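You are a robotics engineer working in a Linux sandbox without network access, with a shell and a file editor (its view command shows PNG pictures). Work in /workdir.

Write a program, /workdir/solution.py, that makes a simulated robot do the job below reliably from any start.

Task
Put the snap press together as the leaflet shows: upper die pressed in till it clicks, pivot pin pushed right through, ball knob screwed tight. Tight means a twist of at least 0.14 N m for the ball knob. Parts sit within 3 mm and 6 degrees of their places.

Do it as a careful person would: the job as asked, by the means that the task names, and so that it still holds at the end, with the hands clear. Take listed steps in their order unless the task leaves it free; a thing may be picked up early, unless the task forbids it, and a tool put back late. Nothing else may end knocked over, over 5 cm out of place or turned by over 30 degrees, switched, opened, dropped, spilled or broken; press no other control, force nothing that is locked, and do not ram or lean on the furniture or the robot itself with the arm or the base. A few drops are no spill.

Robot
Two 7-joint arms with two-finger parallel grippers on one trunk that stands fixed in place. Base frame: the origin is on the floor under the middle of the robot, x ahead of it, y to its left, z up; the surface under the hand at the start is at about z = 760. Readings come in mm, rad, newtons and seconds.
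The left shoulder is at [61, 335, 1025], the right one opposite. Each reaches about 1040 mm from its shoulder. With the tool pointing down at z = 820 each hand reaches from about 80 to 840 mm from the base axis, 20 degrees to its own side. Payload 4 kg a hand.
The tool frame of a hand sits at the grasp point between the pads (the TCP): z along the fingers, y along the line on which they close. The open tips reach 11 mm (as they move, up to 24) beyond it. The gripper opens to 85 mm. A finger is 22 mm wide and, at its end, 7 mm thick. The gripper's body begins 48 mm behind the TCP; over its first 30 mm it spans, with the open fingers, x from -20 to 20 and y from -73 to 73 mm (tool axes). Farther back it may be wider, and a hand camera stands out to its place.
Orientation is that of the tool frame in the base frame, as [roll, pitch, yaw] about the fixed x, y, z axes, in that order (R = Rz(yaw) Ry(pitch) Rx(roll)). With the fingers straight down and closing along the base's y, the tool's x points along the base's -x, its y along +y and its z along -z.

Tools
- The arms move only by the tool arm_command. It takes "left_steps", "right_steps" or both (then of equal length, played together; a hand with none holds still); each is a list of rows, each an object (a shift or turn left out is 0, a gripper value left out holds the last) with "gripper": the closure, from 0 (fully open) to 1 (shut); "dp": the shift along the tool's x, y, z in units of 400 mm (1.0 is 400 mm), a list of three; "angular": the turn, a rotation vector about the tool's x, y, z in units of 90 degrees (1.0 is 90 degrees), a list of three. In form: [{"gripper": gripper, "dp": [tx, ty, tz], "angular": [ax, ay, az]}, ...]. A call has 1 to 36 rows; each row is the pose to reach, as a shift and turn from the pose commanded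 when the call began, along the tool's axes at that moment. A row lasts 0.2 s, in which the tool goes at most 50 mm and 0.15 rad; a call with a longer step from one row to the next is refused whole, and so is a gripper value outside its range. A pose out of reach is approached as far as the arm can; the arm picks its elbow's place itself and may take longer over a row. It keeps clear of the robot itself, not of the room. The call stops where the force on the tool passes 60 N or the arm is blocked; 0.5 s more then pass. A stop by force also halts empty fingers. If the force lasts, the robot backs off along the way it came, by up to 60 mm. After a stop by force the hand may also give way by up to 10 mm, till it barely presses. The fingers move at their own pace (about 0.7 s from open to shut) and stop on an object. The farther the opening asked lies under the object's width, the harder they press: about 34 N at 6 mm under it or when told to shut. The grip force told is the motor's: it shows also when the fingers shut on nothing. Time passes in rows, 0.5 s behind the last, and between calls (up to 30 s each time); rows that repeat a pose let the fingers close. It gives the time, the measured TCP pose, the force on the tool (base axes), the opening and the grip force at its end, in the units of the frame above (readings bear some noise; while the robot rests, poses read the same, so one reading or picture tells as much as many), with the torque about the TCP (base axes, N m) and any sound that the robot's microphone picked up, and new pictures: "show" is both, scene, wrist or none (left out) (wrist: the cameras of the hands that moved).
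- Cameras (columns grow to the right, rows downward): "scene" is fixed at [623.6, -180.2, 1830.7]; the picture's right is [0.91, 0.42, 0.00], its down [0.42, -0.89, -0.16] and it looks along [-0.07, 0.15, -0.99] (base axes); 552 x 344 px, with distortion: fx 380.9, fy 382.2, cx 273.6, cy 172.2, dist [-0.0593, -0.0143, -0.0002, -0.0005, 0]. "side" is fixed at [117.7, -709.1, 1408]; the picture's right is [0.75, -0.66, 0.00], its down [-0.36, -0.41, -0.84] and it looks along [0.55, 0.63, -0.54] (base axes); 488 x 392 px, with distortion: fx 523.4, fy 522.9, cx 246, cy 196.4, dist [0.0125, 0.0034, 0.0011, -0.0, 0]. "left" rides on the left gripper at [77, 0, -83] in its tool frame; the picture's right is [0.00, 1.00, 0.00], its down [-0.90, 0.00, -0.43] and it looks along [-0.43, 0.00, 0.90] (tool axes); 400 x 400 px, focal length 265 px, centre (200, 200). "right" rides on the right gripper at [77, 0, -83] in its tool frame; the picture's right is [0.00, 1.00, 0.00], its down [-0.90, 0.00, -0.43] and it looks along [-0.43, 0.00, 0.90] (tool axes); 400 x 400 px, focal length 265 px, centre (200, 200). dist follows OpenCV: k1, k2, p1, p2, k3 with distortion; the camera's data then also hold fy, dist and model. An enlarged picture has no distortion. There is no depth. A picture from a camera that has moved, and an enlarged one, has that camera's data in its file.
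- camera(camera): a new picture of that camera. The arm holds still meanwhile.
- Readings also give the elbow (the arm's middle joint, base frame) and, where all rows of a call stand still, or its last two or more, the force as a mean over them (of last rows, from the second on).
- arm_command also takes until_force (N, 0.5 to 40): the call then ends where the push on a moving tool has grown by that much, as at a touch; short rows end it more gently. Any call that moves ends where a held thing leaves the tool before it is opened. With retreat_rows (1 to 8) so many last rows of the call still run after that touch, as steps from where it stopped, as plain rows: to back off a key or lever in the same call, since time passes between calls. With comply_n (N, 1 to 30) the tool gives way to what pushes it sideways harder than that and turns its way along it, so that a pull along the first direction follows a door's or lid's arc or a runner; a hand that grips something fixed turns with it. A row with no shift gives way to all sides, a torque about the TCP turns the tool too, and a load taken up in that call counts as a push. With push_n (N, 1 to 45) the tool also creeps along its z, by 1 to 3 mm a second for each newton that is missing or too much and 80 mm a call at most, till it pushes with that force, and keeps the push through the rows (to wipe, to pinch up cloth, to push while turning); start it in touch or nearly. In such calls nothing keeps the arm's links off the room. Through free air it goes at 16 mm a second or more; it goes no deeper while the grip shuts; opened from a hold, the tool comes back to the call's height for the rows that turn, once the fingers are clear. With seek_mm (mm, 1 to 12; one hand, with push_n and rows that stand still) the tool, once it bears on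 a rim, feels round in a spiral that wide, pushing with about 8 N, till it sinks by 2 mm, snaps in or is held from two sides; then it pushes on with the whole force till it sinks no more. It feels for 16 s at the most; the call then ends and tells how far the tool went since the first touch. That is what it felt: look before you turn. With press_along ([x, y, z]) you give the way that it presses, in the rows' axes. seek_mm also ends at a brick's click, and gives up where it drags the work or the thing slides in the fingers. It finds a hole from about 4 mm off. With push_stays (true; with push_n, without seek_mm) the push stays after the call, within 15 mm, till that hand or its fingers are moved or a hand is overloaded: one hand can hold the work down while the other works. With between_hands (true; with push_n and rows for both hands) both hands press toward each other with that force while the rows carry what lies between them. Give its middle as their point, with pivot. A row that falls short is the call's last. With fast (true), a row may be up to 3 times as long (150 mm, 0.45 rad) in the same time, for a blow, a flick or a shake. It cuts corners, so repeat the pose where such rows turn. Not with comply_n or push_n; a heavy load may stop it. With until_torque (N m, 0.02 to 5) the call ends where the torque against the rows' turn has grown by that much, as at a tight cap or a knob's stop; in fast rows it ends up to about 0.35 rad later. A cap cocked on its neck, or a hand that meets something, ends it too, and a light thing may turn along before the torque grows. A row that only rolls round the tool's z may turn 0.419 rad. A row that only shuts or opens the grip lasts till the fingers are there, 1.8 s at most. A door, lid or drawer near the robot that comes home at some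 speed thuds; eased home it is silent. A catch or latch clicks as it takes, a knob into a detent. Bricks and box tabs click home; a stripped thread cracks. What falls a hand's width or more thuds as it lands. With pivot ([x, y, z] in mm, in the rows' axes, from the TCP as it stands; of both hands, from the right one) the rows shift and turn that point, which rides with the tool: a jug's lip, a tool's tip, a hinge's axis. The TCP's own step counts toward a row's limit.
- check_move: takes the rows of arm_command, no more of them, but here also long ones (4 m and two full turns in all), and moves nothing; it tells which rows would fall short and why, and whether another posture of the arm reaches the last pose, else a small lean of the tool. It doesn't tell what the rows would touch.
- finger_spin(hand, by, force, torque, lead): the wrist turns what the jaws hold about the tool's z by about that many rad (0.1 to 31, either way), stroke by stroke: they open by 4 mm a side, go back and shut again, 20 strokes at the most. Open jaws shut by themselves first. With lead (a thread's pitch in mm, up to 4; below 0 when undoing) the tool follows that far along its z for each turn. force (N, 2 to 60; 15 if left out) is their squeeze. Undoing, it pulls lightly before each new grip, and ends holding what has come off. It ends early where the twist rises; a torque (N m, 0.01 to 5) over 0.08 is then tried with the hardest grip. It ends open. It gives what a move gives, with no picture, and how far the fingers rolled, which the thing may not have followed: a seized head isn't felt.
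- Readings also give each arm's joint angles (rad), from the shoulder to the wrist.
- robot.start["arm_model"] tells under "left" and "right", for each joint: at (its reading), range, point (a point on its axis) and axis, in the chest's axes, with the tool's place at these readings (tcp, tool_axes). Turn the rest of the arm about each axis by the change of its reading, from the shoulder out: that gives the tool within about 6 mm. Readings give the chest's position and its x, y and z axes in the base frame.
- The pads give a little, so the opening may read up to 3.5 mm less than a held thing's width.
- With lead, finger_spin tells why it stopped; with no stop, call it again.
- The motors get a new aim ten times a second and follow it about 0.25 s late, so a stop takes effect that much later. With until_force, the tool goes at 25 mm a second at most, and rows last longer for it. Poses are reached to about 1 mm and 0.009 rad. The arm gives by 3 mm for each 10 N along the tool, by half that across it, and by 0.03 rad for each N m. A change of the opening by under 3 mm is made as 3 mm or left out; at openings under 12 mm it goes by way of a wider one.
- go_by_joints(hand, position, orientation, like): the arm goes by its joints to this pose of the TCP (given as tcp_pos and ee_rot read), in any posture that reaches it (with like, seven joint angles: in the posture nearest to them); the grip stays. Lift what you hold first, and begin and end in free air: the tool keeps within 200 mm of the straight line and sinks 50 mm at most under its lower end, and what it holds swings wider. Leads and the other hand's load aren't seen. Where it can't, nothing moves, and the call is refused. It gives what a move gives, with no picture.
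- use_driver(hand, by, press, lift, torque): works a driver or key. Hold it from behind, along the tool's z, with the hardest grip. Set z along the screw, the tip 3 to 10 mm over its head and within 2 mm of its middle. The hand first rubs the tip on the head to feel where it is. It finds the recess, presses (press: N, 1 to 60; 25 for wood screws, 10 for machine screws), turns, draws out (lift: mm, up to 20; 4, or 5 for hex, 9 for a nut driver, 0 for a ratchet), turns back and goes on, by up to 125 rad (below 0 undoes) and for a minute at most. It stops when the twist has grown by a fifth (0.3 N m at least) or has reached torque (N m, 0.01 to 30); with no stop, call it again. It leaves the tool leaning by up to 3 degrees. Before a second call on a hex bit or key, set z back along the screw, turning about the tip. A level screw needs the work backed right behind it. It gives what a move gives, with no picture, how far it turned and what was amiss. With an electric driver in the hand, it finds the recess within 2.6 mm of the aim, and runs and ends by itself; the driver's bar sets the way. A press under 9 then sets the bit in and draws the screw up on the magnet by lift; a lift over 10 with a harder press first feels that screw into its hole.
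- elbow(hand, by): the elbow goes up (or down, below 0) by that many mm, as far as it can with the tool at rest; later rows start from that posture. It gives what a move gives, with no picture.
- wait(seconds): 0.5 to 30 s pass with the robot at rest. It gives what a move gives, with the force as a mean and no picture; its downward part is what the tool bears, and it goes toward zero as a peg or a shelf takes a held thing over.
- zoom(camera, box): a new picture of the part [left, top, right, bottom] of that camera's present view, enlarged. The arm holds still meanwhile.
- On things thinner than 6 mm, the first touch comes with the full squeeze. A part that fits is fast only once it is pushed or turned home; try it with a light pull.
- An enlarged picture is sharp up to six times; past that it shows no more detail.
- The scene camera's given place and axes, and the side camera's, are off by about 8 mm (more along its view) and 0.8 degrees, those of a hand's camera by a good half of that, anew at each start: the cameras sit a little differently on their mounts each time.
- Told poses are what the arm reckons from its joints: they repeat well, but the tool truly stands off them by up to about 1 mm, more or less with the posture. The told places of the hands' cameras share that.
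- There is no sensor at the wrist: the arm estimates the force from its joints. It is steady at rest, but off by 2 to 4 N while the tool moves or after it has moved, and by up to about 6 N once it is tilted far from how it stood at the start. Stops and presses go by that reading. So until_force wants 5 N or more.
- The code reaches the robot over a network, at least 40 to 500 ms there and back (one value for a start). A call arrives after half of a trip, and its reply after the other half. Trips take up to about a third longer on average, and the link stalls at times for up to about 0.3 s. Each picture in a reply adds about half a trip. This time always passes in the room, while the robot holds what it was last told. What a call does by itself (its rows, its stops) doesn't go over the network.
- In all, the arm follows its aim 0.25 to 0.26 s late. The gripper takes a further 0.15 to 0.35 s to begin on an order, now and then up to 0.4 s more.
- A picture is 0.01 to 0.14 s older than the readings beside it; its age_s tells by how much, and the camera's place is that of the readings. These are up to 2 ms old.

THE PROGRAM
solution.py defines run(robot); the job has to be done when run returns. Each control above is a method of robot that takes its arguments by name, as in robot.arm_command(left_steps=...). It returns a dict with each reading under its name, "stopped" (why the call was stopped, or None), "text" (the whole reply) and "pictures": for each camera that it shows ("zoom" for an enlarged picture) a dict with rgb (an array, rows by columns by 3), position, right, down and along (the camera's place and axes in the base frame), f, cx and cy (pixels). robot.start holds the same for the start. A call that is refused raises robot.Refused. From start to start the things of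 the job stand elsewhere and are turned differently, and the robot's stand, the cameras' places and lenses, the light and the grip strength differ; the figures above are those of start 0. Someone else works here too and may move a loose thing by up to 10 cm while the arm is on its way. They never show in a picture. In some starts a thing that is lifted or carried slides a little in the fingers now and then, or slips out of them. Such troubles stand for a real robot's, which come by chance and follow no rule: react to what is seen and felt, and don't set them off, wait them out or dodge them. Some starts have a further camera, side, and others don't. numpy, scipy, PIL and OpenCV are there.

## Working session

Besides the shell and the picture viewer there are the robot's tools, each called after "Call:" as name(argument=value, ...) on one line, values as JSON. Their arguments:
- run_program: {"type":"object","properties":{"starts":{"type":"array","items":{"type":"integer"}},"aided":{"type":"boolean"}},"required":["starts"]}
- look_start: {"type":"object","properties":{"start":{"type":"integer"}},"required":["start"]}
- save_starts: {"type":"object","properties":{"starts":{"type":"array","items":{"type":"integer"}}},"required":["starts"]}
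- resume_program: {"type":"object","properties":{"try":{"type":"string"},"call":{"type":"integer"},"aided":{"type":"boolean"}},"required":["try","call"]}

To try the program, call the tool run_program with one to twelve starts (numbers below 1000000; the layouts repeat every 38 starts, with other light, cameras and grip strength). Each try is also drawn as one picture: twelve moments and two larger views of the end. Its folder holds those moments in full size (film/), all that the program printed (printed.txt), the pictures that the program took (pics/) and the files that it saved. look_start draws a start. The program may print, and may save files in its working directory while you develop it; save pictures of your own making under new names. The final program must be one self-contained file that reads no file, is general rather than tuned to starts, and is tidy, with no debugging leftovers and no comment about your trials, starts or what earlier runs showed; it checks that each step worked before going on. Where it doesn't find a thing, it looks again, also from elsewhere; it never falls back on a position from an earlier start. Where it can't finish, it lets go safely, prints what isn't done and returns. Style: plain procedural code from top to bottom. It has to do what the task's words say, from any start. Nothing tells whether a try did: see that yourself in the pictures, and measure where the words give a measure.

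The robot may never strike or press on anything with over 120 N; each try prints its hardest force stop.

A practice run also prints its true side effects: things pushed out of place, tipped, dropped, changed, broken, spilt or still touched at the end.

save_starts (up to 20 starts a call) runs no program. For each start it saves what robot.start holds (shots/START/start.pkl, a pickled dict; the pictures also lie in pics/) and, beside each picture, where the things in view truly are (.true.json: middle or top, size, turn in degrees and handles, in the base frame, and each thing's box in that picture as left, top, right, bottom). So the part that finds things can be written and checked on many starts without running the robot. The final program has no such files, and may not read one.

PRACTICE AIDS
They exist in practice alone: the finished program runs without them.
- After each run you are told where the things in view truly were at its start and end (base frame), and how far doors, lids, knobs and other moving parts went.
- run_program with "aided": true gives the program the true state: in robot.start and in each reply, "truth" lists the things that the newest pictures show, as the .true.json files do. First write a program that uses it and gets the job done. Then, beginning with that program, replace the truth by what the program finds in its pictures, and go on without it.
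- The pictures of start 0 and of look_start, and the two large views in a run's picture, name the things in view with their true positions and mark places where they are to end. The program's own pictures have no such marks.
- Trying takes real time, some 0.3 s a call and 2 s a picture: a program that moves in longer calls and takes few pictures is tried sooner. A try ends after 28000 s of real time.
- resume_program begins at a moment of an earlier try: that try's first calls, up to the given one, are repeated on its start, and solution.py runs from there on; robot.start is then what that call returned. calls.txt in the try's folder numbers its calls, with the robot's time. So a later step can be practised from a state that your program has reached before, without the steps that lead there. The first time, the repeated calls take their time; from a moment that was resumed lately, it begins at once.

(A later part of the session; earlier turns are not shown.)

```bash
cd /workdir; cat dev/p1_shapes.py dev/p3a_take.py
```

```text
"""Put the snap press together as its leaflet shows.

Poses are 4 x 4 matrices, lengths are in mm. Every thing is a few convex solids; the same
solids serve to find it in the pictures and to keep the arms clear of it.
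"""
import itertools

import cv2
import numpy as np
from scipy.sparse.csgraph import dijkstra
from scipy.spatial import ConvexHull
from scipy.spatial.distance import cdist
from scipy.spatial.transform import Rotation

TABLE = 760.0
HANDS = ("left", "right")
OTHER = {"left": "right", "right": "left"}
SIDE = {"left": 1, "right": -1}

link = {}      # the robot and its newest readings
arms = {}      # hand -> its kinematic model
eyes = {}      # camera -> correction of its told pose
things = {}    # name -> pose of each thing that stands on the table
fitted = {}    # name -> pose, in the frame's axes, of each part that is in the press
held = {}      # hand -> (name, pose in the tool's axes, width between the pads)
chance = np.random.default_rng(0)


class Setback(Exception):
    """A step went amiss and has to be taken up again."""


# ---------------------------------------------------------------- poses

inv = np.linalg.inv
norm = np.linalg.norm


def shift(x=0.0, y=0.0, z=0.0):
    pose = np.eye(4)
    pose[:3, 3] = x, y, z
    return pose


def spin(vector):
    pose = np.eye(4)
    pose[:3, :3] = Rotation.from_rotvec(vector).as_matrix()
    return pose


def turn(axis, degrees):
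    return spin(np.eye(3)["xyz".index(axis)] * np.radians(degrees))


def unit(vector):
    return vector / norm(vector, axis=-1, keepdims=True)


def placed(pose, points):
    """The points, carried by a pose or by each of a stack of poses."""
    return np.asarray(points, float) @ pose[..., :3, :3].swapaxes(-1, -2) + pose[..., None, :3, 3]


def rotation_of(pose):
    return Rotation.from_matrix(pose[..., :3, :3]).as_rotvec()


def heading(pose):
    return np.degrees(np.arctan2(pose[1, 0], pose[0, 0]))


def degrees_between(a, b):
    return np.degrees(np.arccos(np.clip(np.sum(a * b, -1), -1, 1)))


def raised(pose, height):
    return shift(z=height) @ pose


LEVEL, FLAT, DOWN = np.eye(4), turn("y", 90), turn("y", 180)


# ---------------------------------------------------------------- shapes

DIAGONALS = unit(np.array([d for d in itertools.product((-1.0, 0, 1), repeat=3) if any(d)]))
UP = (0, 0, 1)


def circle(radius, z, count=36):
    angle = np.arange(count) * 2 * np.pi / count
    return np.c_[radius * np.cos(angle), radius * np.sin(angle), np.full(count, float(z))]


def lathe(*profile, count=36):
    return np.vstack([circle(radius, z, count) for radius, z in profile])


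def grid(xs, ys, zs):
    return np.array(list(itertools.product(*map(np.atleast_1d, (xs, ys, zs)))), float)


def oblong(x0, x1, y0, y1, z):
    return np.array([(x0, y0, z), (x1, y0, z), (x1, y1, z), (x0, y1, z)], float)


def slab(core, radius, z0, z1, fillet):
    """A polygon grown by radius and drawn out along z, with rounded rims."""
    profile = [(radius - fillet * (1 - np.cos(a)), z) for a in np.radians([0, 30, 60, 90])
               for z in (z0 + fillet * (1 - np.sin(a)), z1 - fillet * (1 - np.sin(a)))]
    core = np.c_[np.array(core, float)[:, :2], np.zeros(len(core))]
    return (core[:, None] + lathe(*profile, count=24)).reshape(-1, 3)


def on_edge(points):
    """A shape drawn in x and y, stood up into x and z."""
    return points[:, [0, 2, 1]]


def solid(points):
    hull = ConvexHull(points)
    points = points[hull.vertices]
    normals = unit(np.unique(np.r_[hull.equations[:, :3], DIAGONALS].round(2), axis=0))
    low, high = points.min(0), points.max(0)
    return {"points": points, "normals": normals, "reach": (points @ normals.T).max(0), "low": low, "high": high,
            "middle": np.r_[(low + high) / 2, 1], "radius": norm(points - (low + high) / 2, axis=1).max()}


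def shape(solids, lines=()):
    """Convex solids, and closed lines (with the way that they face) that show on them."""
    solids = [solid(points) for points in solids]
    return {"solids": solids, "lines": lines, "corners": np.vstack([grid(*zip(piece["low"], piece["high"])) for piece in solids])}


# The frame's origin is on the table under the ram; x points to the column, -y to the pin's head.
ANVIL, GUIDE_TOP, FORK_FLOOR, FORK_TOP, CHEEK = 39.5, 151.8, 197.0, 223.0, 16.0
PIVOT = np.array([85.3, 0, 208.2])
STUD = -185.0
COLUMN_CORES = ([(19, 116.8), (75, 109), (75, 155.9), (19, 148.8)],
                [(59.3, 160), (65.6, 194), (108.3, 194), (111.6, 123), (69, 94), (55, 113)],
                [(68.5, 110), (71.5, 19), (123.7, 19), (111, 127)], [(56, 19), (75, 43), (90, 19)])
CHEEK_CORE = oblong(68.7, 107.4, 200.6, 219.4, 0)
LEVER_SIDE = np.array([(17.2, 11, 0), (19.2, 10.2, 0), (20, 8.2, 0), (20, -7.7, 0), (19.2, -9.7, 0), (17.2, -10.5, 0),
                       (-105, -10.5, 0), (-178, 0.3, 0), (-178, 11, 0)])
BALL = [(17.8 * np.cos(a), 19 + 17.8 * np.sin(a)) for a in np.radians(np.linspace(-30, 88, 11))]

SHAPES = {
    "frame": shape(
        [slab(oblong(-52.5, 112.8, -27.6, 27.6, 0), 22.3, 1.6, 19.2, 3.4),
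         lathe((21.8, 19.2), (17.9, ANVIL)),
         slab(oblong(-12.6, 12.6, -12.6, 12.6, 0), 8.3, 112.2, GUIDE_TOP, 1.5),
         lathe((20.75, GUIDE_TOP), (20.75, 155), (20.25, 155.5)),
         *[on_edge(slab(core, 3, -15.8, 15.8, 3)) for core in COLUMN_CORES],
         on_edge(slab(CHEEK_CORE, 3.6, 7, CHEEK, 0.5)),
         on_edge(slab(CHEEK_CORE, 3.6, -CHEEK, -7, 0.5)),
         grid((106, 111.2), (-7, 7), (FORK_FLOOR, 210.7))],
        [(circle(4.7, ANVIL), UP), (circle(17.6, ANVIL), UP), (circle(17.9, 155.5), UP),
         (oblong(-8.4, 8.4, -8.4, 8.4, GUIDE_TOP), UP),
         (on_edge(circle(4.4, CHEEK)) + PIVOT, (0, 1, 0)), (on_edge(circle(4.4, -CHEEK)) + PIVOT, (0, -1, 0))]),
    "lower die": shape([lathe((11.5, 14.3), (11.9, 14.7), (11.9, 30.6), (11.5, 31)), lathe((4, 0), (4.7, 0.8), (4.7, 14.3))],
                       [(circle(11.5, 31), UP)]),
    "spring": shape([lathe((14.3, 0), (15.6, 1.3), (15.6, 30.7), (14.3, 32))]),
    "ram": shape([lathe((15, 80), (16.5, 81.5), (16.5, 90.2), (13.7, 93)),
                  np.r_[grid((-7.9, 7.9), (-7.9, 7.9), (2.5, 80)), oblong(-6, 6, -6, 6, 0)]],
                 [(circle(14.6, 93), UP)] + [(grid(7.9 * x, 7.9 * y, (2.5, 80)), (0.4 * x, 0.4 * y, 0)) for x in (-1, 1) for y in (-1, 1)]),
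    "upper die": shape([lathe((10.3, 0), (11, 0.7), (11, 14.8), (10.5, 15.3)), lathe((4, 15.3), (4, 23), (2.8, 24.5))],
                       [(circle(10.6, 15.3), UP)]),
    "lever": shape(
        [on_edge(np.r_[LEVER_SIDE + (0, 0, 5.7), LEVER_SIDE - (0, 0, 5.7)]),
         lathe((7.2, 0.5), (8.6, 2), (8.6, 10), (7.6, 11)) + (STUD, 0, 0),
         lathe((3.85, 11), (3.85, 22), (3.1, 23)) + (STUD, 0, 0)],
        [(oblong(-105, -16.4, -5.6, 5.6, 11), UP), (oblong(-16.4, 18.1, -5.6, 5.6, 11), UP),
         (grid((-178, -105), -5.6, 11), UP), (grid((-178, -105), 5.6, 11), UP),
         (on_edge(circle(4.5, 5.7)), (0, 1, 0)), (on_edge(circle(4.5, -5.7)), (0, -1, 0))]),
    "pin": shape([lathe((8.3, 0), (8.95, 0.7), (8.95, 10.9), (7.85, 12)), lathe((2.7, -38), (3.85, -35.3), (3.85, 0))]),
    "knob": shape([lathe((10.5, 0), *BALL)], [(circle(10.5, 0), (0, 0, -1))]),
    "rack": shape([slab(oblong(-64, 64, -22, 22, 0), 6, 0, 26, 0.5)], [(oblong(-69.5, 69.5, -27.5, 27.5, 26), UP)]),
    "rest": shape([grid((-75, 75), (-35, 35), (0, 8))] + [grid((x - 5.75, x + 5.75), (y - 3.75, y + 3.75), (8, 16)) for x in (-55, 55) for y in (-11, 11)],
                  [(oblong(-75, 75, -35, 35, 8), UP)]),
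    "cradle": shape([grid((-20, 20), (-20, 20), (0, 19))]),
    "leaflet": shape([np.r_[grid((-210, 210), -96, (0, 4)), grid((-210, 210), (54, 58), 265)], grid((-210, 210), (-90, 96), (0, 4))]),
}

SEATS = {
    "lower die": shift(z=25),
    "spring": shift(z=GUIDE_TOP),
    "ram": shift(z=FORK_FLOOR - 93),
    "upper die": shift(z=FORK_FLOOR - 93 - 15.3),
    "lever": shift(*PIVOT),
    "pin": shift(*PIVOT) @ shift(y=-CHEEK) @ turn("x", 90),
    "knob": shift(*PIVOT) @ shift(STUD, 0, 11),
}


def corners(name, pose):
    return placed(pose, SHAPES[name]["corners"])


def middle_of(name, pose):
    points = corners(name, LEVEL)
    return placed(pose, [(points.min(0) + points.max(0)) / 2])[0]


def lowest(name, pose):
    return min(placed(pose, piece["points"])[:, 2].min() for piece in SHAPES[name]["solids"])


def scene(without=()):
    """All that stands on the table, as name -> pose."""
    poses = dict(things)
    poses.update({name: things["frame"] @ pose for name, pose in fitted.items()})
    return {name: pose for name, pose in poses.items() if name not in without}




# ---------------------------------------------------------------- taking pictures

WORK_AREA = grid(np.arange(300, 851, 50), np.arange(-400, 401, 50), TABLE)


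def told_pose(picture):
    pose = shift(*picture["position"])
    pose[:3, :3] = Rotation.from_matrix(np.array([picture[key] for key in ("right", "down", "along")]).T).as_matrix()
    return pose


def whole_robot():
    centres, radii = zip(*(body_balls(hand, posture(hand), hand_balls(opening(hand))) for hand in HANDS))
    return np.c_[np.concatenate(centres, 1)[0], np.concatenate(radii)]


def enlarged(camera, box):
    picture = call("zoom", camera=camera, box=[float(edge) for edge in box])["pictures"]["zoom"]
    return {"camera": camera, "told": told_pose(picture), "f": picture["f"], "rgb": picture["rgb"],
            "centre": np.array([picture["cx"], picture["cy"]]), "robot": whole_robot(), "nudge": np.eye(4)}


def eye_of(view):
    return view["told"] @ eyes[view["camera"]] @ view["nudge"]


def pixels(view, points):
    local = placed(inv(eye_of(view)), points)
    return view["centre"] - 0.5 + view["f"] * local[..., :2] / np.maximum(local[..., 2:], 1)


def shoot(hand, points, margin):
    """A picture by the hand's camera that just takes in these points."""
    local = placed(inv(tool(hand) @ CAMERA @ eyes[hand]), points)
    spots = 200 + 265 * local[:, :2] / np.maximum(local[:, 2:], 1)
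    half = np.clip(np.ptp(spots, axis=0).max() / 2 + 265 * margin / max(local[:, 2].mean(), 1), 34, 200)
    middle = np.clip((spots.min(0) + spots.max(0)) / 2, half, 400 - half)
    return enlarged(hand, np.r_[middle - half, middle + half])


def ball_shade(eye, points, balls):
    """How far the line from the eye to each point stays off each ball."""
    rays, centres = points - eye, balls[:, :3] - eye
    lengths = norm(rays, axis=-1, keepdims=True)
    along = rays / lengths @ centres.T
    nearest = np.clip(along, 0, lengths)
    return np.sqrt(np.maximum((centres ** 2).sum(1) - 2 * nearest * along + nearest ** 2, 0)) - balls[:, 3]


def solid_shade(eye, points, piece, skip):
    """Whether a solid hides each point from the eye, not counting the last skip mm."""
    rays = unit(eye - points)
    room, closing = piece["reach"] - 0.15 - points @ piece["normals"].T, rays @ piece["normals"].T
    crossing = room / np.where(abs(closing) < 1e-9, 1e-9, closing)
    enter = np.where(closing <= -1e-9, crossing, skip).max(1)
    leave = np.where(closing > -1e-9, crossing, norm(eye - points, axis=1, keepdims=True)).min(1)
    return leave > enter


def hidden(eye, points, poses, skip, own=None):
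    """Whether any solid but their own hides each of the points from the eye."""
    pieces = [(pose, piece) for name, pose in poses.items() for piece in SHAPES[name]["solids"] if piece is not own]
    balls = np.array([np.r_[(pose @ piece["middle"])[:3], piece["radius"]] for pose, piece in pieces]).reshape(-1, 4)
    shaded = np.zeros(len(points), bool)
    for (pose, piece), near in zip(pieces, (ball_shade(eye, points, balls) < 0).T):
        near = near & ~shaded
        if near.any():
            shaded[near] = solid_shade(placed(inv(pose), [eye])[0], placed(inv(pose), points[near]), piece, skip)
    return shaded


def park(hand):
    """Take the hand out of the other's way and out of the scene camera's view."""
    eye = told_pose(link["pictures"]["scene"])[:3, 3]
    spots = np.array([shift(x, SIDE[hand] * y, z) @ turn("z", angle) @ DOWN
                      for x, y, z in ((340, 480, 1100), (220, 600, 1050), (330, 650, 1020)) for angle in range(0, 360, 60)])
    angles = best_postures(hand, spots[:, None], scene(), robot_balls(hand))[0]
    centres, radii = body_balls(hand, angles, tool_balls(hand))
    shade = [np.mean(ball_shade(eye, WORK_AREA, np.c_[balls, radii]).min(1) < 10) for balls in centres]
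    if norm(spots[:, :3, 3] - tool(hand)[:3, 3], axis=1).min() > 20:
        go_to_best(hand, spots, 30 * np.array(shade))
    arms[hand].setdefault("parked", posture(hand))


def overview(zoom=3):
    """The scene camera's picture of the work area, put together from enlarged ones."""
    whole = call("camera", camera="scene")["pictures"]["scene"]
    height, width = whole["rgb"].shape[:2]
    size = (width * zoom, height * zoom)
    view = {"camera": "scene", "told": told_pose(whole), "f": whole["f"] * zoom, "robot": whole_robot(),
            "centre": np.array([whole["cx"], whole["cy"]]) * zoom, "nudge": np.eye(4)}

    def lens(f, centre):
        return np.array([[f, 0, centre[0] - 0.5], [0, f, centre[1] - 0.5], [0, 0, 1]])

    wide = lens(whole["f"], (whole["cx"], whole["cy"]))
    wide[1, 1] = whole.get("fy", whole["f"])
    maps = cv2.initUndistortRectifyMap(wide, np.array(whole.get("dist", np.zeros(5))), None,
                                       lens(view["f"], view["centre"]), size, cv2.CV_32FC1)
    rgb = cv2.remap(whole["rgb"], *maps, cv2.INTER_CUBIC).astype(np.float32)
    tiles = np.floor(pixels(view, WORK_AREA) / (width, height)).astype(int)
    for column, row in itertools.product(range(zoom), repeat=2):
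        if (tiles == (column, row)).all(1).sum() > 2:
            part = enlarged("scene", np.array([column * width, row * height, (column + 1) * width, (row + 1) * height]) / zoom)
            warp = lens(view["f"], view["centre"]) @ (inv(view["told"]) @ part["told"])[:3, :3] @ inv(lens(part["f"], part["centre"]))
            sharp = cv2.warpPerspective(part["rgb"], warp, size, borderMode=cv2.BORDER_REPLICATE).astype(np.float32)
            inside = cv2.warpPerspective(np.ones((height, width), np.uint8), warp, size, flags=cv2.INTER_NEAREST) > 0
            rgb[inside] = sharp[inside] * np.median((rgb[inside] + 1) / (sharp[inside] + 1), axis=0)
    view["rgb"] = rgb.clip(0, 255).astype(np.uint8)
    return view


def go_and_look(hand, points, distances, slopes=(35, 50, 65, 80), unlike=(), prefer=None):
    """Bring the hand's camera where it sees these points, from another side than the views in unlike."""
    points = np.asarray(points, float)
    middle = points.mean(0)
    cameras = np.array([shift(*middle) @ turn("z", side) @ turn("y", 90 + slope) @ turn("z", roll - 90) @ shift(z=-distance)
                        for side in range(0, 360, 20) for slope in slopes for distance in distances
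                        for roll in (0, 90, 180, 270)])
    poses = cameras @ inv(CAMERA)
    poses = poses[all_postures(hand, poses)[3]]
    other = OTHER[hand]
    centres, radii = body_balls(other, posture(other), hand_balls(opening(other)))
    spots, index = np.unique((poses @ CAMERA)[:, :3, 3].round(1), axis=0, return_inverse=True)
    extra = np.zeros(len(spots))
    for k, eye in enumerate(spots):
        extra[k] = 6 * np.mean(hidden(eye, points, scene(), 25) | (ball_shade(eye, points, np.c_[centres[0], radii]).min(1) < 0))
        for view in unlike:
            apart = degrees_between(unit(middle - eye), unit(middle - eye_of(view)[:3, 3]))
            extra[k] += 4 * max(0, 1 - min(apart, 180 - apart) / 55)
        if prefer is not None:
            extra[k] += prefer(unit(middle - eye))
    return len(poses) > 0 and go_to_best(hand, poses, extra[index.ravel()])
```

```bash
cd /workdir; cat dev/p3b_see.py
```

```text
# ---------------------------------------------------------------- finding things by colour

def laid(name, tilt, lift=0.0):
    """The thing tilted so, with its middle over the origin and its lowest point at lift."""
    points = placed(tilt, np.vstack([piece["points"] for piece in SHAPES[name]["solids"]]))
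    low, high = points.min(0), points.max(0)
    return shift(*-(low + high)[:2] / 2, TABLE + lift - low[2]) @ tilt


# For each thing: its colour, and the ways it can rest as (tilt, height, headings to try, how unusual that is).
LOOKS = {
    "leaflet": ("print", [(LEVEL, 0, 60, 0)]),
    "frame": ("green", [(LEVEL, 1.6, 48, 0)]),
    "knob": ("red", [(LEVEL, 26, 1, 0), (LEVEL, 0, 1, 0.05)]),
    "lower die": ("brass", [(LEVEL, 10.5, 1, 0), (LEVEL, 0, 1, 0.02), (DOWN, 0, 1, 0.1), (FLAT, 0, 12, 0.1)]),
    "lever": ("steel", [(LEVEL, 8.2, 90, 0), (LEVEL, 0, 90, 0), (turn("x", 90), 0, 90, 0), (turn("x", -90), 0, 90, 0)]),
    "ram": ("steel", [(turn("z", angle), 6, 1, 0) for angle in (0, 22.5, 45, 67.5)] + [(DOWN, 0, 1, 0.2), (turn("y", 84), 0, 36, 0.1)]),
    "spring": ("dark", [(LEVEL, 0, 1, 0), (FLAT, 0, 12, 0.1)]),
    "pin": ("grey", [(FLAT, 8.7, 36, 0), (turn("y", 82), 0, 36, 0.05), (DOWN, 0, 1, 0.3)]),
    "upper die": ("grey", [(LEVEL, 0, 1, 0), (FLAT, 0, 12, 0.1)]),
    "rest": ("beech", [(LEVEL, 0, 60, 0)]),
}
HOLDERS = ("rack", "cradle", "rest")


def ramp(value, low, high):
    return np.clip((value - low) / (high - low), 0, 1)


def colours(view):
    """How far each pixel has each colour, judged against the table's wood."""
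    if "colours" not in view:
        logs = np.log(cv2.GaussianBlur(view["rgb"].astype(np.float32), (0, 0), 0.8) + 4)
        tones = np.dstack([logs[..., 0] - logs[..., 1], logs[..., 1] - logs[..., 2], logs[..., 1]])
        sample, wood = tones[::4, ::4].reshape(-1, 3), np.array([0.22, 0.22, 4.9])
        for _ in range(4):
            like = norm((sample - wood) / (0.12, 0.14, 0.8), axis=1) < 1
            wood = np.median(sample[like], axis=0) if like.mean() > 0.03 else wood
        a, b, light = cv2.split(tones - wood.astype(np.float32))
        green = np.minimum(ramp(b - a, 0.1, 0.25), ramp(-a, 0.06, 0.14))
        steel = np.minimum(ramp(-a - b, 0.18, 0.34), 1 - green)
        dark = ramp(-light, 0.35, 0.8) * ramp(-a - b, -0.25, 0) * (1 - green)
        near_green = ramp(cv2.blur(green, (len(green) // 6,) * 2), 0, 0.02)
        view["colours"] = {
            "green": green, "steel": steel * ramp(light, -0.9, -0.45), "dark": dark, "grey": np.maximum(steel, dark), "red": ramp(a, 0.35, 0.6),
            "brass": ramp(b - a, 0.3, 0.55) * ramp(light, -1.3, -0.8) * ramp(a, -0.3, -0.22),
            "print": np.maximum(steel, green) * near_green, "beech": ramp(b - a, 0.03, 0.09) * ramp(light, -0.6, -0.35) * (1 - green),
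            "wood": ramp(light, -0.75, -0.45) * ramp(a + b, -0.34, -0.2) * ramp(-abs(a), -0.25, -0.15)}
    return view["colours"]


def draw(size, outlines):
    mask = np.zeros(size, np.uint8)
    for spots in outlines:
        cv2.fillConvexPoly(mask, cv2.convexHull((spots.clip(-9999, 9999) * 16).astype(np.int32)), 1, shift=4)
    return mask


def grown(mask, by):
    return cv2.distanceTransform(1 - mask, cv2.DIST_L2, 3) <= by


def plan_view(view, picture, middle, reach, z, step):
    """A picture laid out on the level plane at z: rows run along y, columns along x."""
    count = 2 * int(reach / step) + 1
    offsets = (np.arange(count) - count // 2) * step
    spots = pixels(view, np.dstack(np.broadcast_arrays(middle[0] + offsets, middle[1] + offsets[:, None], z)))
    return cv2.remap(picture.astype(np.float32), spots.astype(np.float32), None, cv2.INTER_LINEAR, borderValue=0.4)


def stencil(name, pose, eye, z, step, size):
    """Where the thing would show its colour from the eye, and a band all round it, on the plane at z."""
    def shadow(points):
        return ((eye + (points - eye) * ((z - eye[2]) / (points[:, 2:] - eye[2])))[:, :2]) / step + size // 2

    solids = [placed(pose, piece["points"]) for piece in SHAPES[name]["solids"]]
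    whole = draw((size, size), [shadow(points) for points in solids])
    core = whole
    if LOOKS[name][0] == "steel":
        core = draw((size, size), [shadow(points[points[:, 2] > points[:, 2].mean() + 0.1]) for points in solids])
    return core / core.sum(), (band := grown(whole, 9 / step) & ~grown(whole, 2 / step)) / band.sum()


def table_top(view):
    """Where a wide view shows the table, but for large things of paper or cloth on it."""
    light = cv2.GaussianBlur(np.log(view["rgb"][..., 1] + np.float32(4)), (0, 0), 1.5)
    even = (np.hypot(*np.gradient(light)) < 0.025) & (colours(view)["wood"] > 0.5)
    labels = cv2.connectedComponents(cv2.erode(even.astype(np.uint8), np.ones((3, 3))))[1]
    largest = 1 + np.bincount(labels.ravel(), np.exp(4 * light.ravel()), 2)[1:].argmax()
    pixel = (eye_of(view)[2, 3] - TABLE) / view["f"]
    large = grown((~grown((colours(view)["grey"] < 0.5).astype(np.uint8), 28 / pixel)).astype(np.uint8), 45 / pixel)
    return grown(draw(light.shape, [np.argwhere(labels == largest)[:, ::-1].reshape(-1, 2)]), 12 / pixel) & ~large


def covered(view, poses):
    """Where the view shows these things, given as (name, pose)."""
    return grown(draw(view["rgb"].shape[:2], [pixels(view, placed(pose, piece["points"])) for name, pose in poses
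                                              for piece in SHAPES[name]["solids"]]), 4)


def rivals(name, poses):
    """Those of the things, as (name, pose), in whose place this one can't show. A part may rest in a holder."""
    return [(other, pose) for other, pose in poses.items() if other != name and (name in HOLDERS or other not in HOLDERS)]


def candidates(name, view, middle, reach, free):
    """The likeliest (score, pose) for each way that the thing may rest within reach of middle."""
    colour, rests = LOOKS[name]
    own, against = colours(view)[colour] * free, colours(view)[colour] * np.where(free, 1, 0.4)
    eye = eye_of(view)[:3, 3] - (*middle[:2], 0)
    found = []
    for tilt, lift, headings, unusual in rests:
        rest = laid(name, tilt, lift)
        points = placed(rest, np.vstack([piece["points"] for piece in SHAPES[name]["solids"]]))
        z = np.quantile(points[:, 2], 1 if colour == "steel" else 0.5)
        radius = norm(points[:, :2], axis=1).max() + np.ptp(points[:, 2]) * norm(eye[:2]) / (eye[2] - points[:, 2].max()) + 12
        step = max(1, (reach + radius) / 300, np.ptp(points, axis=0).min() / 30)
        plans = [plan_view(view, picture, middle, reach + radius, z, step) for picture in (own, against)]
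        best = []
        for angle in np.arange(headings) * 360 / headings:
            pose = turn("z", angle) @ rest
            core, band = stencil(name, pose, eye, z, step, 2 * int(radius / step) + 1)
            scores = (cv2.matchTemplate(plans[0], core.astype(np.float32), cv2.TM_CCORR)
                      - cv2.matchTemplate(plans[1], band.astype(np.float32), cv2.TM_CCORR))
            _, score, _, spot = cv2.minMaxLoc(scores)
            best.append((score - unusual, shift(*(middle[:2] + (np.array(spot) - len(scores) // 2) * step)) @ pose))
        first = int(np.argmax([score for score, _ in best]))
        opposite = [best[(first + headings // 2 + k) % headings] for k in (-1, 0, 1)]
        found += [best[first], max(opposite, key=lambda entry: entry[0])][:headings]
    return sorted(found, key=lambda entry: -entry[0])


# ---------------------------------------------------------------- fitting shapes to edges

def twist(change):
    pose = spin(np.radians(change[3:]))
    pose[:3, 3] = change[:3]
    return pose


def outline(name, poses, view, spacing=5):
    """Points on those edges of the thing that this view should show, and the edges' directions there."""
    pose, eye = poses[name], eye_of(view)[:3, 3]
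    loops = []
    for piece in SHAPES[name]["solids"]:
        points = placed(pose, piece["points"])
        loops.append((points[cv2.convexHull(pixels(view, points).astype(np.float32), returnPoints=False)[:, 0]], piece))
    for line, facing in SHAPES[name]["lines"]:
        points = placed(pose, line)
        if unit(eye - points[0]) @ pose[:3, :3] @ facing > 0.15:
            loops.append((points, None))
    points, ways = [], []
    for loop, own in loops:
        sides = np.roll(loop, -1, 0) - loop
        lengths = norm(pixels(view, loop + sides) - pixels(view, loop), axis=1).clip(1e-6, 2000)
        at = np.interp(np.arange(spacing / 2, lengths.sum(), spacing), np.r_[0, lengths.cumsum()], np.arange(len(loop) + 1))
        side = at.astype(int)
        spots = loop[side] + (at % 1)[:, None] * sides[side]
        seen = (abs(pixels(view, spots) / view["rgb"].shape[1::-1] - 0.5) < 0.485).all(1)
        for piece in SHAPES[name]["solids"]:
            if own is not None and piece is not own:
                seen[seen] = (placed(inv(pose), spots[seen]) @ piece["normals"].T - piece["reach"]).max(1) > 0.3
        seen[seen] = ~hidden(eye, spots[seen], poses, 1.5, own)
        points.append(spots[seen])
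        ways.append(unit(sides[side][seen]))
    points, ways = np.vstack(points), np.vstack(ways)
    balls = view["robot"][norm(view["robot"][:, :3] - eye, axis=1) > view["robot"][:, 3] + 12]
    seen = ball_shade(eye, points, balls).min(1) > 1
    return points[seen], ways[seen]


def across(view, points, ways):
    """The edges' places in the picture, their normals there, and the size of a pixel at them."""
    spots = pixels(view, points)
    normals = unit((pixels(view, points + 0.1 * ways) - spots)[:, ::-1] * (1, -1))
    return spots, normals, placed(inv(eye_of(view)), points)[:, 2] / view["f"]


def edge_maps(view):
    """The picture's tones, its grain, and for eight directions the fifths of pixels to the next edge and the next strong one."""
    if "edges" not in view:
        tones = cv2.GaussianBlur(np.sqrt(view["rgb"].astype(np.float32) * 255), (0, 0), 0.8)
        dx, dy = (cv2.Sobel(tones, cv2.CV_32F, *order) for order in ((1, 0), (0, 1)))
        angle = np.arctan2(2 * (dx * dy).sum(2), (dx * dx - dy * dy).sum(2)) / 2
        size = np.sqrt((dx * dx + dy * dy).sum(2))
        grain = max(float(np.median(size)), 4.0)
        edges = cv2.Canny(*((size * f(angle)).astype(np.int16) for f in (np.cos, np.sin)), 2.2 * grain, 3.5 * grain, L2gradient=True) > 0
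        gaps = np.zeros((2, 8, *size.shape), np.uint8)
        for (level, kept), k in itertools.product(enumerate((edges, edges & (size > 7 * grain))), range(8)):
            blank = ~(kept & (np.cos(2 * angle - k * np.pi / 4) > 0.68))
            gaps[level, k] = (5 * cv2.distanceTransform(blank.astype(np.uint8), cv2.DIST_L2, 3) + 0.5).clip(0, 255)
        view["edges"] = tones, grain / 8, gaps
    return view["edges"]


def direction_of(normals):
    return np.round(np.arctan2(normals[:, 1], normals[:, 0]) * 8 / np.pi).astype(int) % 8


def edge_gaps(view, spots, normals):
    gaps = edge_maps(view)[2]
    spots = np.clip(spots + 0.5, 0, np.array(gaps.shape[:1:-1]) - 1).astype(int)
    return gaps[:, direction_of(normals), spots[..., 1], spots[..., 0]] / np.float32(5)


def nearest_edges(view, spots, normals, reach):
    """How far along its normal the edge next to each spot lies, and how clear that edge is."""
    tones, grain, _ = edge_maps(view)
    steps = np.arange(-reach - 1, reach + 1.01, 0.5)
    rays = spots[:, None] + steps[:, None] * normals[:, None]
    profile = sum(cv2.remap(tones, (rays + side * normals[:, None, ::-1] * (1, -1)).astype(np.float32), None,
                            cv2.INTER_CUBIC, borderMode=cv2.BORDER_REPLICATE) for side in (-1.5, 0, 1.5)) / 3
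    slope = norm(profile[:, 2:] - profile[:, :-2], axis=2)
    before, at, after = slope[:, :-2], slope[:, 1:-1], slope[:, 2:]
    peaks = at * (at >= before) * (at >= after)
    best = np.arange(len(spots)), (peaks * np.exp(-(steps[2:-2] / reach) ** 2)).argmax(1)
    fine = (before - after)[best] / (2 * (before - 2 * at + after)[best] - 1e-9)
    return steps[2:-2][best[1]] + 0.5 * fine.clip(-1, 1), ramp(peaks[best], 1.2 * grain, 4 * grain)


def support(name, poses, view):
    """The share of the thing's outline that the view bears out, and the length of that outline in mm."""
    points, ways = outline(name, poses, view)
    if len(points) < 8:
        return 0.0, 0.0
    spots, normals, sizes = across(view, points, ways)
    return float(np.mean(edge_gaps(view, spots, normals)[0] < 1 + 0.4 / sizes)), 5 * sizes.sum()


def borne_out(name, poses, views):
    """The share of the thing's outline that the views bear out together, and the length of that outline."""
    shares, lengths = np.array([support(name, poses, view) for view in views]).T
    return shares @ lengths / (lengths.sum() + 5), lengths.sum()


def snap(name, poses, views, axes, spread):
    """The pose, within about the spread along and about the axes, whose outline best meets the edges."""
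    seen = []
    for view in views:
        points, ways = outline(name, poses, view, 8)
        if len(points):
            spots, normals, sizes = across(view, points, ways)
            rates = [pixels(view, placed(axes @ twist(change) @ inv(axes), points)) - spots for change in np.eye(6)]
            seen.append((view, spots, normals, sizes, np.reshape(rates, (6, -1))))
    if not seen:
        return poses[name]
    tries = np.r_[np.zeros((1, 6)), chance.normal(0, 1, (1500, 6))]
    for blur, scatter in ((2.0, 0.45), (1.4, 0.25), (1.0, 0.12), (0.7, 0.06), (0.5, 0)):
        meets = [np.exp(-0.5 * (edge_gaps(view, spots + (tries * spread @ rates).reshape(len(tries), -1, 2), normals)
                                / np.maximum(blur / sizes, 1)) ** 2).mean(0) for view, spots, normals, sizes, rates in seen]
        best = tries[np.argsort(0.004 * (tries ** 2).sum(1) - np.hstack(meets).mean(1))[:30]]
        tries = np.r_[best, np.repeat(best, 20, 0) + chance.normal(0, scatter, (600, 6))]
    return axes @ twist(best[0] * spread) @ inv(axes) @ poses[name]


def fit(views, poses, free, reaches=(2.5, 1.5, 0.8, 0.6), calibrate=False):
    """Refine the poses of the free things (name -> axes, spread, expected pose), and the views' cameras."""
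    poses = dict(poses)
    cameras = [views[0]["camera"]] if calibrate else []
    spreads = np.concatenate([spread for _, spread, _ in free.values()] + [NUDGE] * len(views) + [MOUNTING] * calibrate)

    def amount(pose):
        return np.r_[pose[:3, 3], np.degrees(rotation_of(pose))]

    def rates(axes, points, normals):
        local = normals @ axes[:3, :3]
        return np.c_[local, np.radians(np.cross(placed(inv(axes), points), local))]

    for reach in reaches:
        rows, errors, weights = [np.zeros((0, len(spreads)))], [[]], [[]]
        for (k, (name, (axes, _, _))), (v, view) in itertools.product(enumerate(free.items()), enumerate(views)):
            points, ways = outline(name, poses, view)
            if len(points) > 3:
                spots, normals, sizes = across(view, points, ways)
                offsets, clear = nearest_edges(view, spots, normals, max(2, round(reach / np.median(sizes))))
                eye = eye_of(view)
                normals = np.c_[normals, -(normals * (spots + 0.5 - view["centre"])).sum(1) / view["f"]] @ eye[:3, :3].T
                row = np.zeros((len(points), len(spreads) // 6, 6))
                row[:, k] = rates(axes, points, normals)
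                row[:, len(free) + v] = -rates(eye, points, normals)
                if calibrate:
                    row[:, -1] = row[:, len(free) + v]
                rows.append(row.reshape(len(points), -1))
                errors.append(offsets * sizes)
                weights.append(clear / (0.3 + sizes) ** 2)
        rows, errors, weights = np.vstack(rows), np.concatenate(errors), np.concatenate(weights)
        present = np.concatenate([amount(inv(axes) @ poses[name] @ inv(expected) @ axes) for name, (axes, _, expected) in free.items()]
                                 + [amount(view["nudge"]) for view in views] + [amount(eyes[camera]) for camera in cameras])
        change = np.zeros(len(spreads))
        for _ in range(8):
            weighted = rows.T * (weights / (1 + ((errors - rows @ change) / (0.3 * reach)) ** 2))
            change = np.linalg.solve(weighted @ rows + np.diag(spreads ** -2.0), weighted @ errors - present / spreads ** 2)
        moves = iter([twist(part) for part in change.reshape(-1, 6)])
        for name, (axes, _, _) in free.items():
            poses[name] = axes @ next(moves) @ inv(axes) @ poses[name]
        for view in views:
            view["nudge"] = view["nudge"] @ next(moves)
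        for camera in cameras:
            eyes[camera] = eyes[camera] @ next(moves)
    return poses


NUDGE = np.array([0.6, 0.6, 0.6, 0.1, 0.1, 0.1])
MOUNTING = np.array([5, 5, 7, 0.5, 0.5, 0.5])
STANDING = np.array([6, 6, 0.5, 0.1, 0.1, 6])
LYING = np.array([4, 4, 4, 4, 4, 8])
FALLEN = np.array([3, 3, 3, 12, 12, 12])
ASKEW = np.array([4, 4, 5, 0.7, 0.7, 0.5])


def refined(name, pose, views, known, spread):
    """The thing's pose from a rough one."""
    axes = shift(*middle_of(name, pose)) @ turn("z", heading(pose))
    squares = placed(inv(axes), corners(name, pose)) ** 2
    radii = np.sqrt((squares.sum(1, keepdims=True) - squares).max(0))
    spread = np.r_[spread[:3], np.minimum(spread[3:], np.degrees(6 / radii))]
    poses = {**known, name: pose}
    for part in (1, 0.6, 0.3):
        poses[name] = snap(name, poses, views, axes, spread * part)
    return fit(views, poses, {name: (axes, spread, pose)})[name]


def recognise(name, views, middle, reach, known, guesses=()):
    """The pose of a thing that rests in a plain way within reach of middle, and how well the views bear it out."""
    best, most = (None, 0), 0
    found = candidates(name, views[-1], middle, reach, ~covered(views[-1], rivals(name, known)))
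    likely = [(score, rough) for score, rough in found[:5] if score > max(0.15, found[0][0] - 0.3)]
    for score, rough in likely + [(max(found[0][0] - 0.1, 0), guess) for guess in guesses]:
        spread = STANDING if rough[2, 2] > 0.999 and name != "lever" else LYING
        copies = [dict(view) for view in views]
        pose = refined(name, rough, copies, known, spread)
        share, length = borne_out(name, {**known, name: pose}, copies)
        merit = (share - 0.4) * length * (score + 0.5)
        if merit > most:
            best, most = (pose, share), merit
    return best


def scan(name, views, poses, offsets, count):
    """Of all these poses, each moved by all the offsets, a few unlike ones whose outlines best meet the views' edges."""
    middle, layouts, found = middle_of(name, poses[0]), [], []
    for view in views:
        pixel = norm(middle - eye_of(view)[:3, 3]) / view["f"]
        step = max(1, int(1.6 / pixel))
        near = np.exp(-0.5 * (edge_maps(view)[2][..., ::step, ::step] * np.float32(pixel / 5 / 2)) ** 2).mean(0)
        near = np.pad([layer - 0.6 * cv2.GaussianBlur(layer, (0, 0), 8 / pixel / step) for layer in near], ((0, 0), (201, 201), (201, 201)))
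        moves = np.round((pixels(view, middle + offsets) - pixels(view, middle[None])) / step).clip(-200, 200).astype(int)
        moves, index = np.unique(moves @ (1, near.shape[2]), return_inverse=True)
        layouts.append(({**view, "robot": view["robot"][view["robot"][:, 3] > 20]}, pixel, step, near, moves, index))
    for pose in poses:
        scores = np.where(lowest(name, pose) + offsets[:, 2] > TABLE - 3, 0.0, -9.0)
        for view, pixel, step, near, moves, index in layouts:
            points, ways = outline(name, {name: pose}, view, 3 / pixel)
            if len(points) > 8:
                spots, normals, _ = across(view, points, ways)
                columns, rows = (np.round(spots / step).astype(int) + 201).T
                scores += near.take(np.ravel_multi_index((direction_of(normals), rows, columns), near.shape)[:, None] + moves).mean(0)[index]
        found.append((scores.max(), shift(*offsets[scores.argmax()]) @ pose))
    picks, ends = [], corners(name, LEVEL) * (1 if name == "lever" else UP)
    for _, pose in sorted(found, key=lambda entry: -entry[0]):
        if len(picks) < count and all(abs(placed(pose - other, ends)).max() > 6 for other in picks):
            picks.append(pose)
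    return picks


def attitudes(name):
    """Turns that between them cover every way in which the part may lie."""
    count = int(np.clip(np.ptp(corners(name, LEVEL), axis=0).max() ** 2 / 22, 80, 600))
    rolls = {"lever": [turn("z", angle) @ FLAT for angle in (0, 90, 180, 270)], "ram": [LEVEL, turn("z", 45)]}.get(name, [LEVEL])
    tilts = np.degrees(np.arccos(np.linspace(1, 0 if name == "spring" else -1, count)))
    return [turn("z", 137.5 * k) @ turn("y", tilt) @ roll for k, tilt in enumerate(tilts) for roll in rolls]


def tint(name, pose, view):
    """How much more of the part's colour shows inside its outline than round about."""
    whole = draw(view["rgb"].shape[:2], [pixels(view, placed(pose, piece["points"])) for piece in SHAPES[name]["solids"]])
    band = grown(whole, 5 * view["f"] / norm(pose[:3, 3] - eye_of(view)[:3, 3])) & (whole == 0)
    colour = colours(view)[LOOKS[name][0]]
    return (colour * whole).sum() / (whole.sum() + 1) - 0.5 * (colour * band).sum() / (band.sum() + 1)


def recognise_fallen(name, views, middle, reach, known, guesses=()):
    """The pose of a part that may lie or lean in any way within reach of middle, and how well the views bear it out."""
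    centre, size = np.r_[middle[:2], TABLE + 25], np.ptp(corners(name, LEVEL), axis=0)
    steps = np.arange(-reach, reach + 1, 2.0)
    offsets = grid(steps, steps, np.arange(-20, 50, 2.0))
    gaps = room_gap((centre + offsets)[:, None], np.zeros(1), known)
    offsets = offsets[(gaps < max(size) / 2 + 4) & (gaps > -2)]
    poses = [shift(*centre) @ attitude @ shift(*-middle_of(name, LEVEL)) for attitude in attitudes(name)]
    best, most = (None, 0), 0
    for rough in scan(name, views, poses, offsets, 10) + list(guesses):
        copies = [dict(view) for view in views]
        pose = refined(name, refined(name, rough, copies, known, FALLEN), copies, known, FALLEN / 2)
        share, length = borne_out(name, {**known, name: pose}, copies)
        colour = np.mean([tint(name, pose, view) for view in views])
        merit = (share - 0.4) * length ** 0.5 * (colour + 0.3)
        if merit > most and colour > 0.1 and lowest(name, pose) > TABLE - 4:
            best, most = (pose, share), merit
    return best


def find_holders(view):
    """Add the rack and the cradle, which are told by the parts that rest in them."""
    if "pin" in things and things["pin"][2, 3] > TABLE + 13:
        things["cradle"] = shift(*things["pin"][:2, 3], TABLE) @ turn("z", heading(things["pin"] @ FLAT)) @ shift(x=21)
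    racks = [shift(*things[name][:2, 3], TABLE) @ turn("z", angle) @ shift(x=45)
             for name, height in (("ram", 6), ("knob", 26)) if name in things and abs(things[name][2, 3] - TABLE - height) < 3
             for angle in range(0, 360, 6)]
    if racks:
        def merit(rack):
            holes = placed(rack, grid((-45, 0, 45), 0, 0))[:, :2]
            parts = [things[name][:2, 3] for name in ("ram", "knob", "lower die") if name in things]
            return ramp(cdist(holes, parts).min(1), 15, 0).sum() + support("rack", {**things, "rack": rack}, view)[0]
        things["rack"] = refined("rack", max(racks, key=merit), [dict(view)], things, STANDING / 2)


def calibrate(views):
    """Correct a camera's mounting from its views of the frame; gives the frame's pose."""
    return fit(views, things, {"frame": (things["frame"], STANDING * (5, 5, 0.3, 0.3, 0.3, 1), things["frame"])},
               (1.5, 1, 1, 0.8, 0.6), calibrate=True)["frame"]


def align(view, poses, rough, spread):
    """Nudge the view's camera so that the frame, which shows at about the rough pose, shows in its place."""
    seen = refined("frame", rough, [view], poses if rough is poses["frame"] else {}, spread)
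    view["nudge"] = view["nudge"] @ inv(eye_of(view)) @ poses["frame"] @ inv(seen) @ eye_of(view)
    return support("frame", poses, view)[0] > 0.55


def sight_frame(view):
    """Find the frame in a view whose camera may be far off, and align the view with it; gives whether that worked."""
    pose, share = recognise("frame", [view], middle_of("frame", things["frame"]), 45, {})
    return share > 0 and align(view, things, pose, ASKEW)
```

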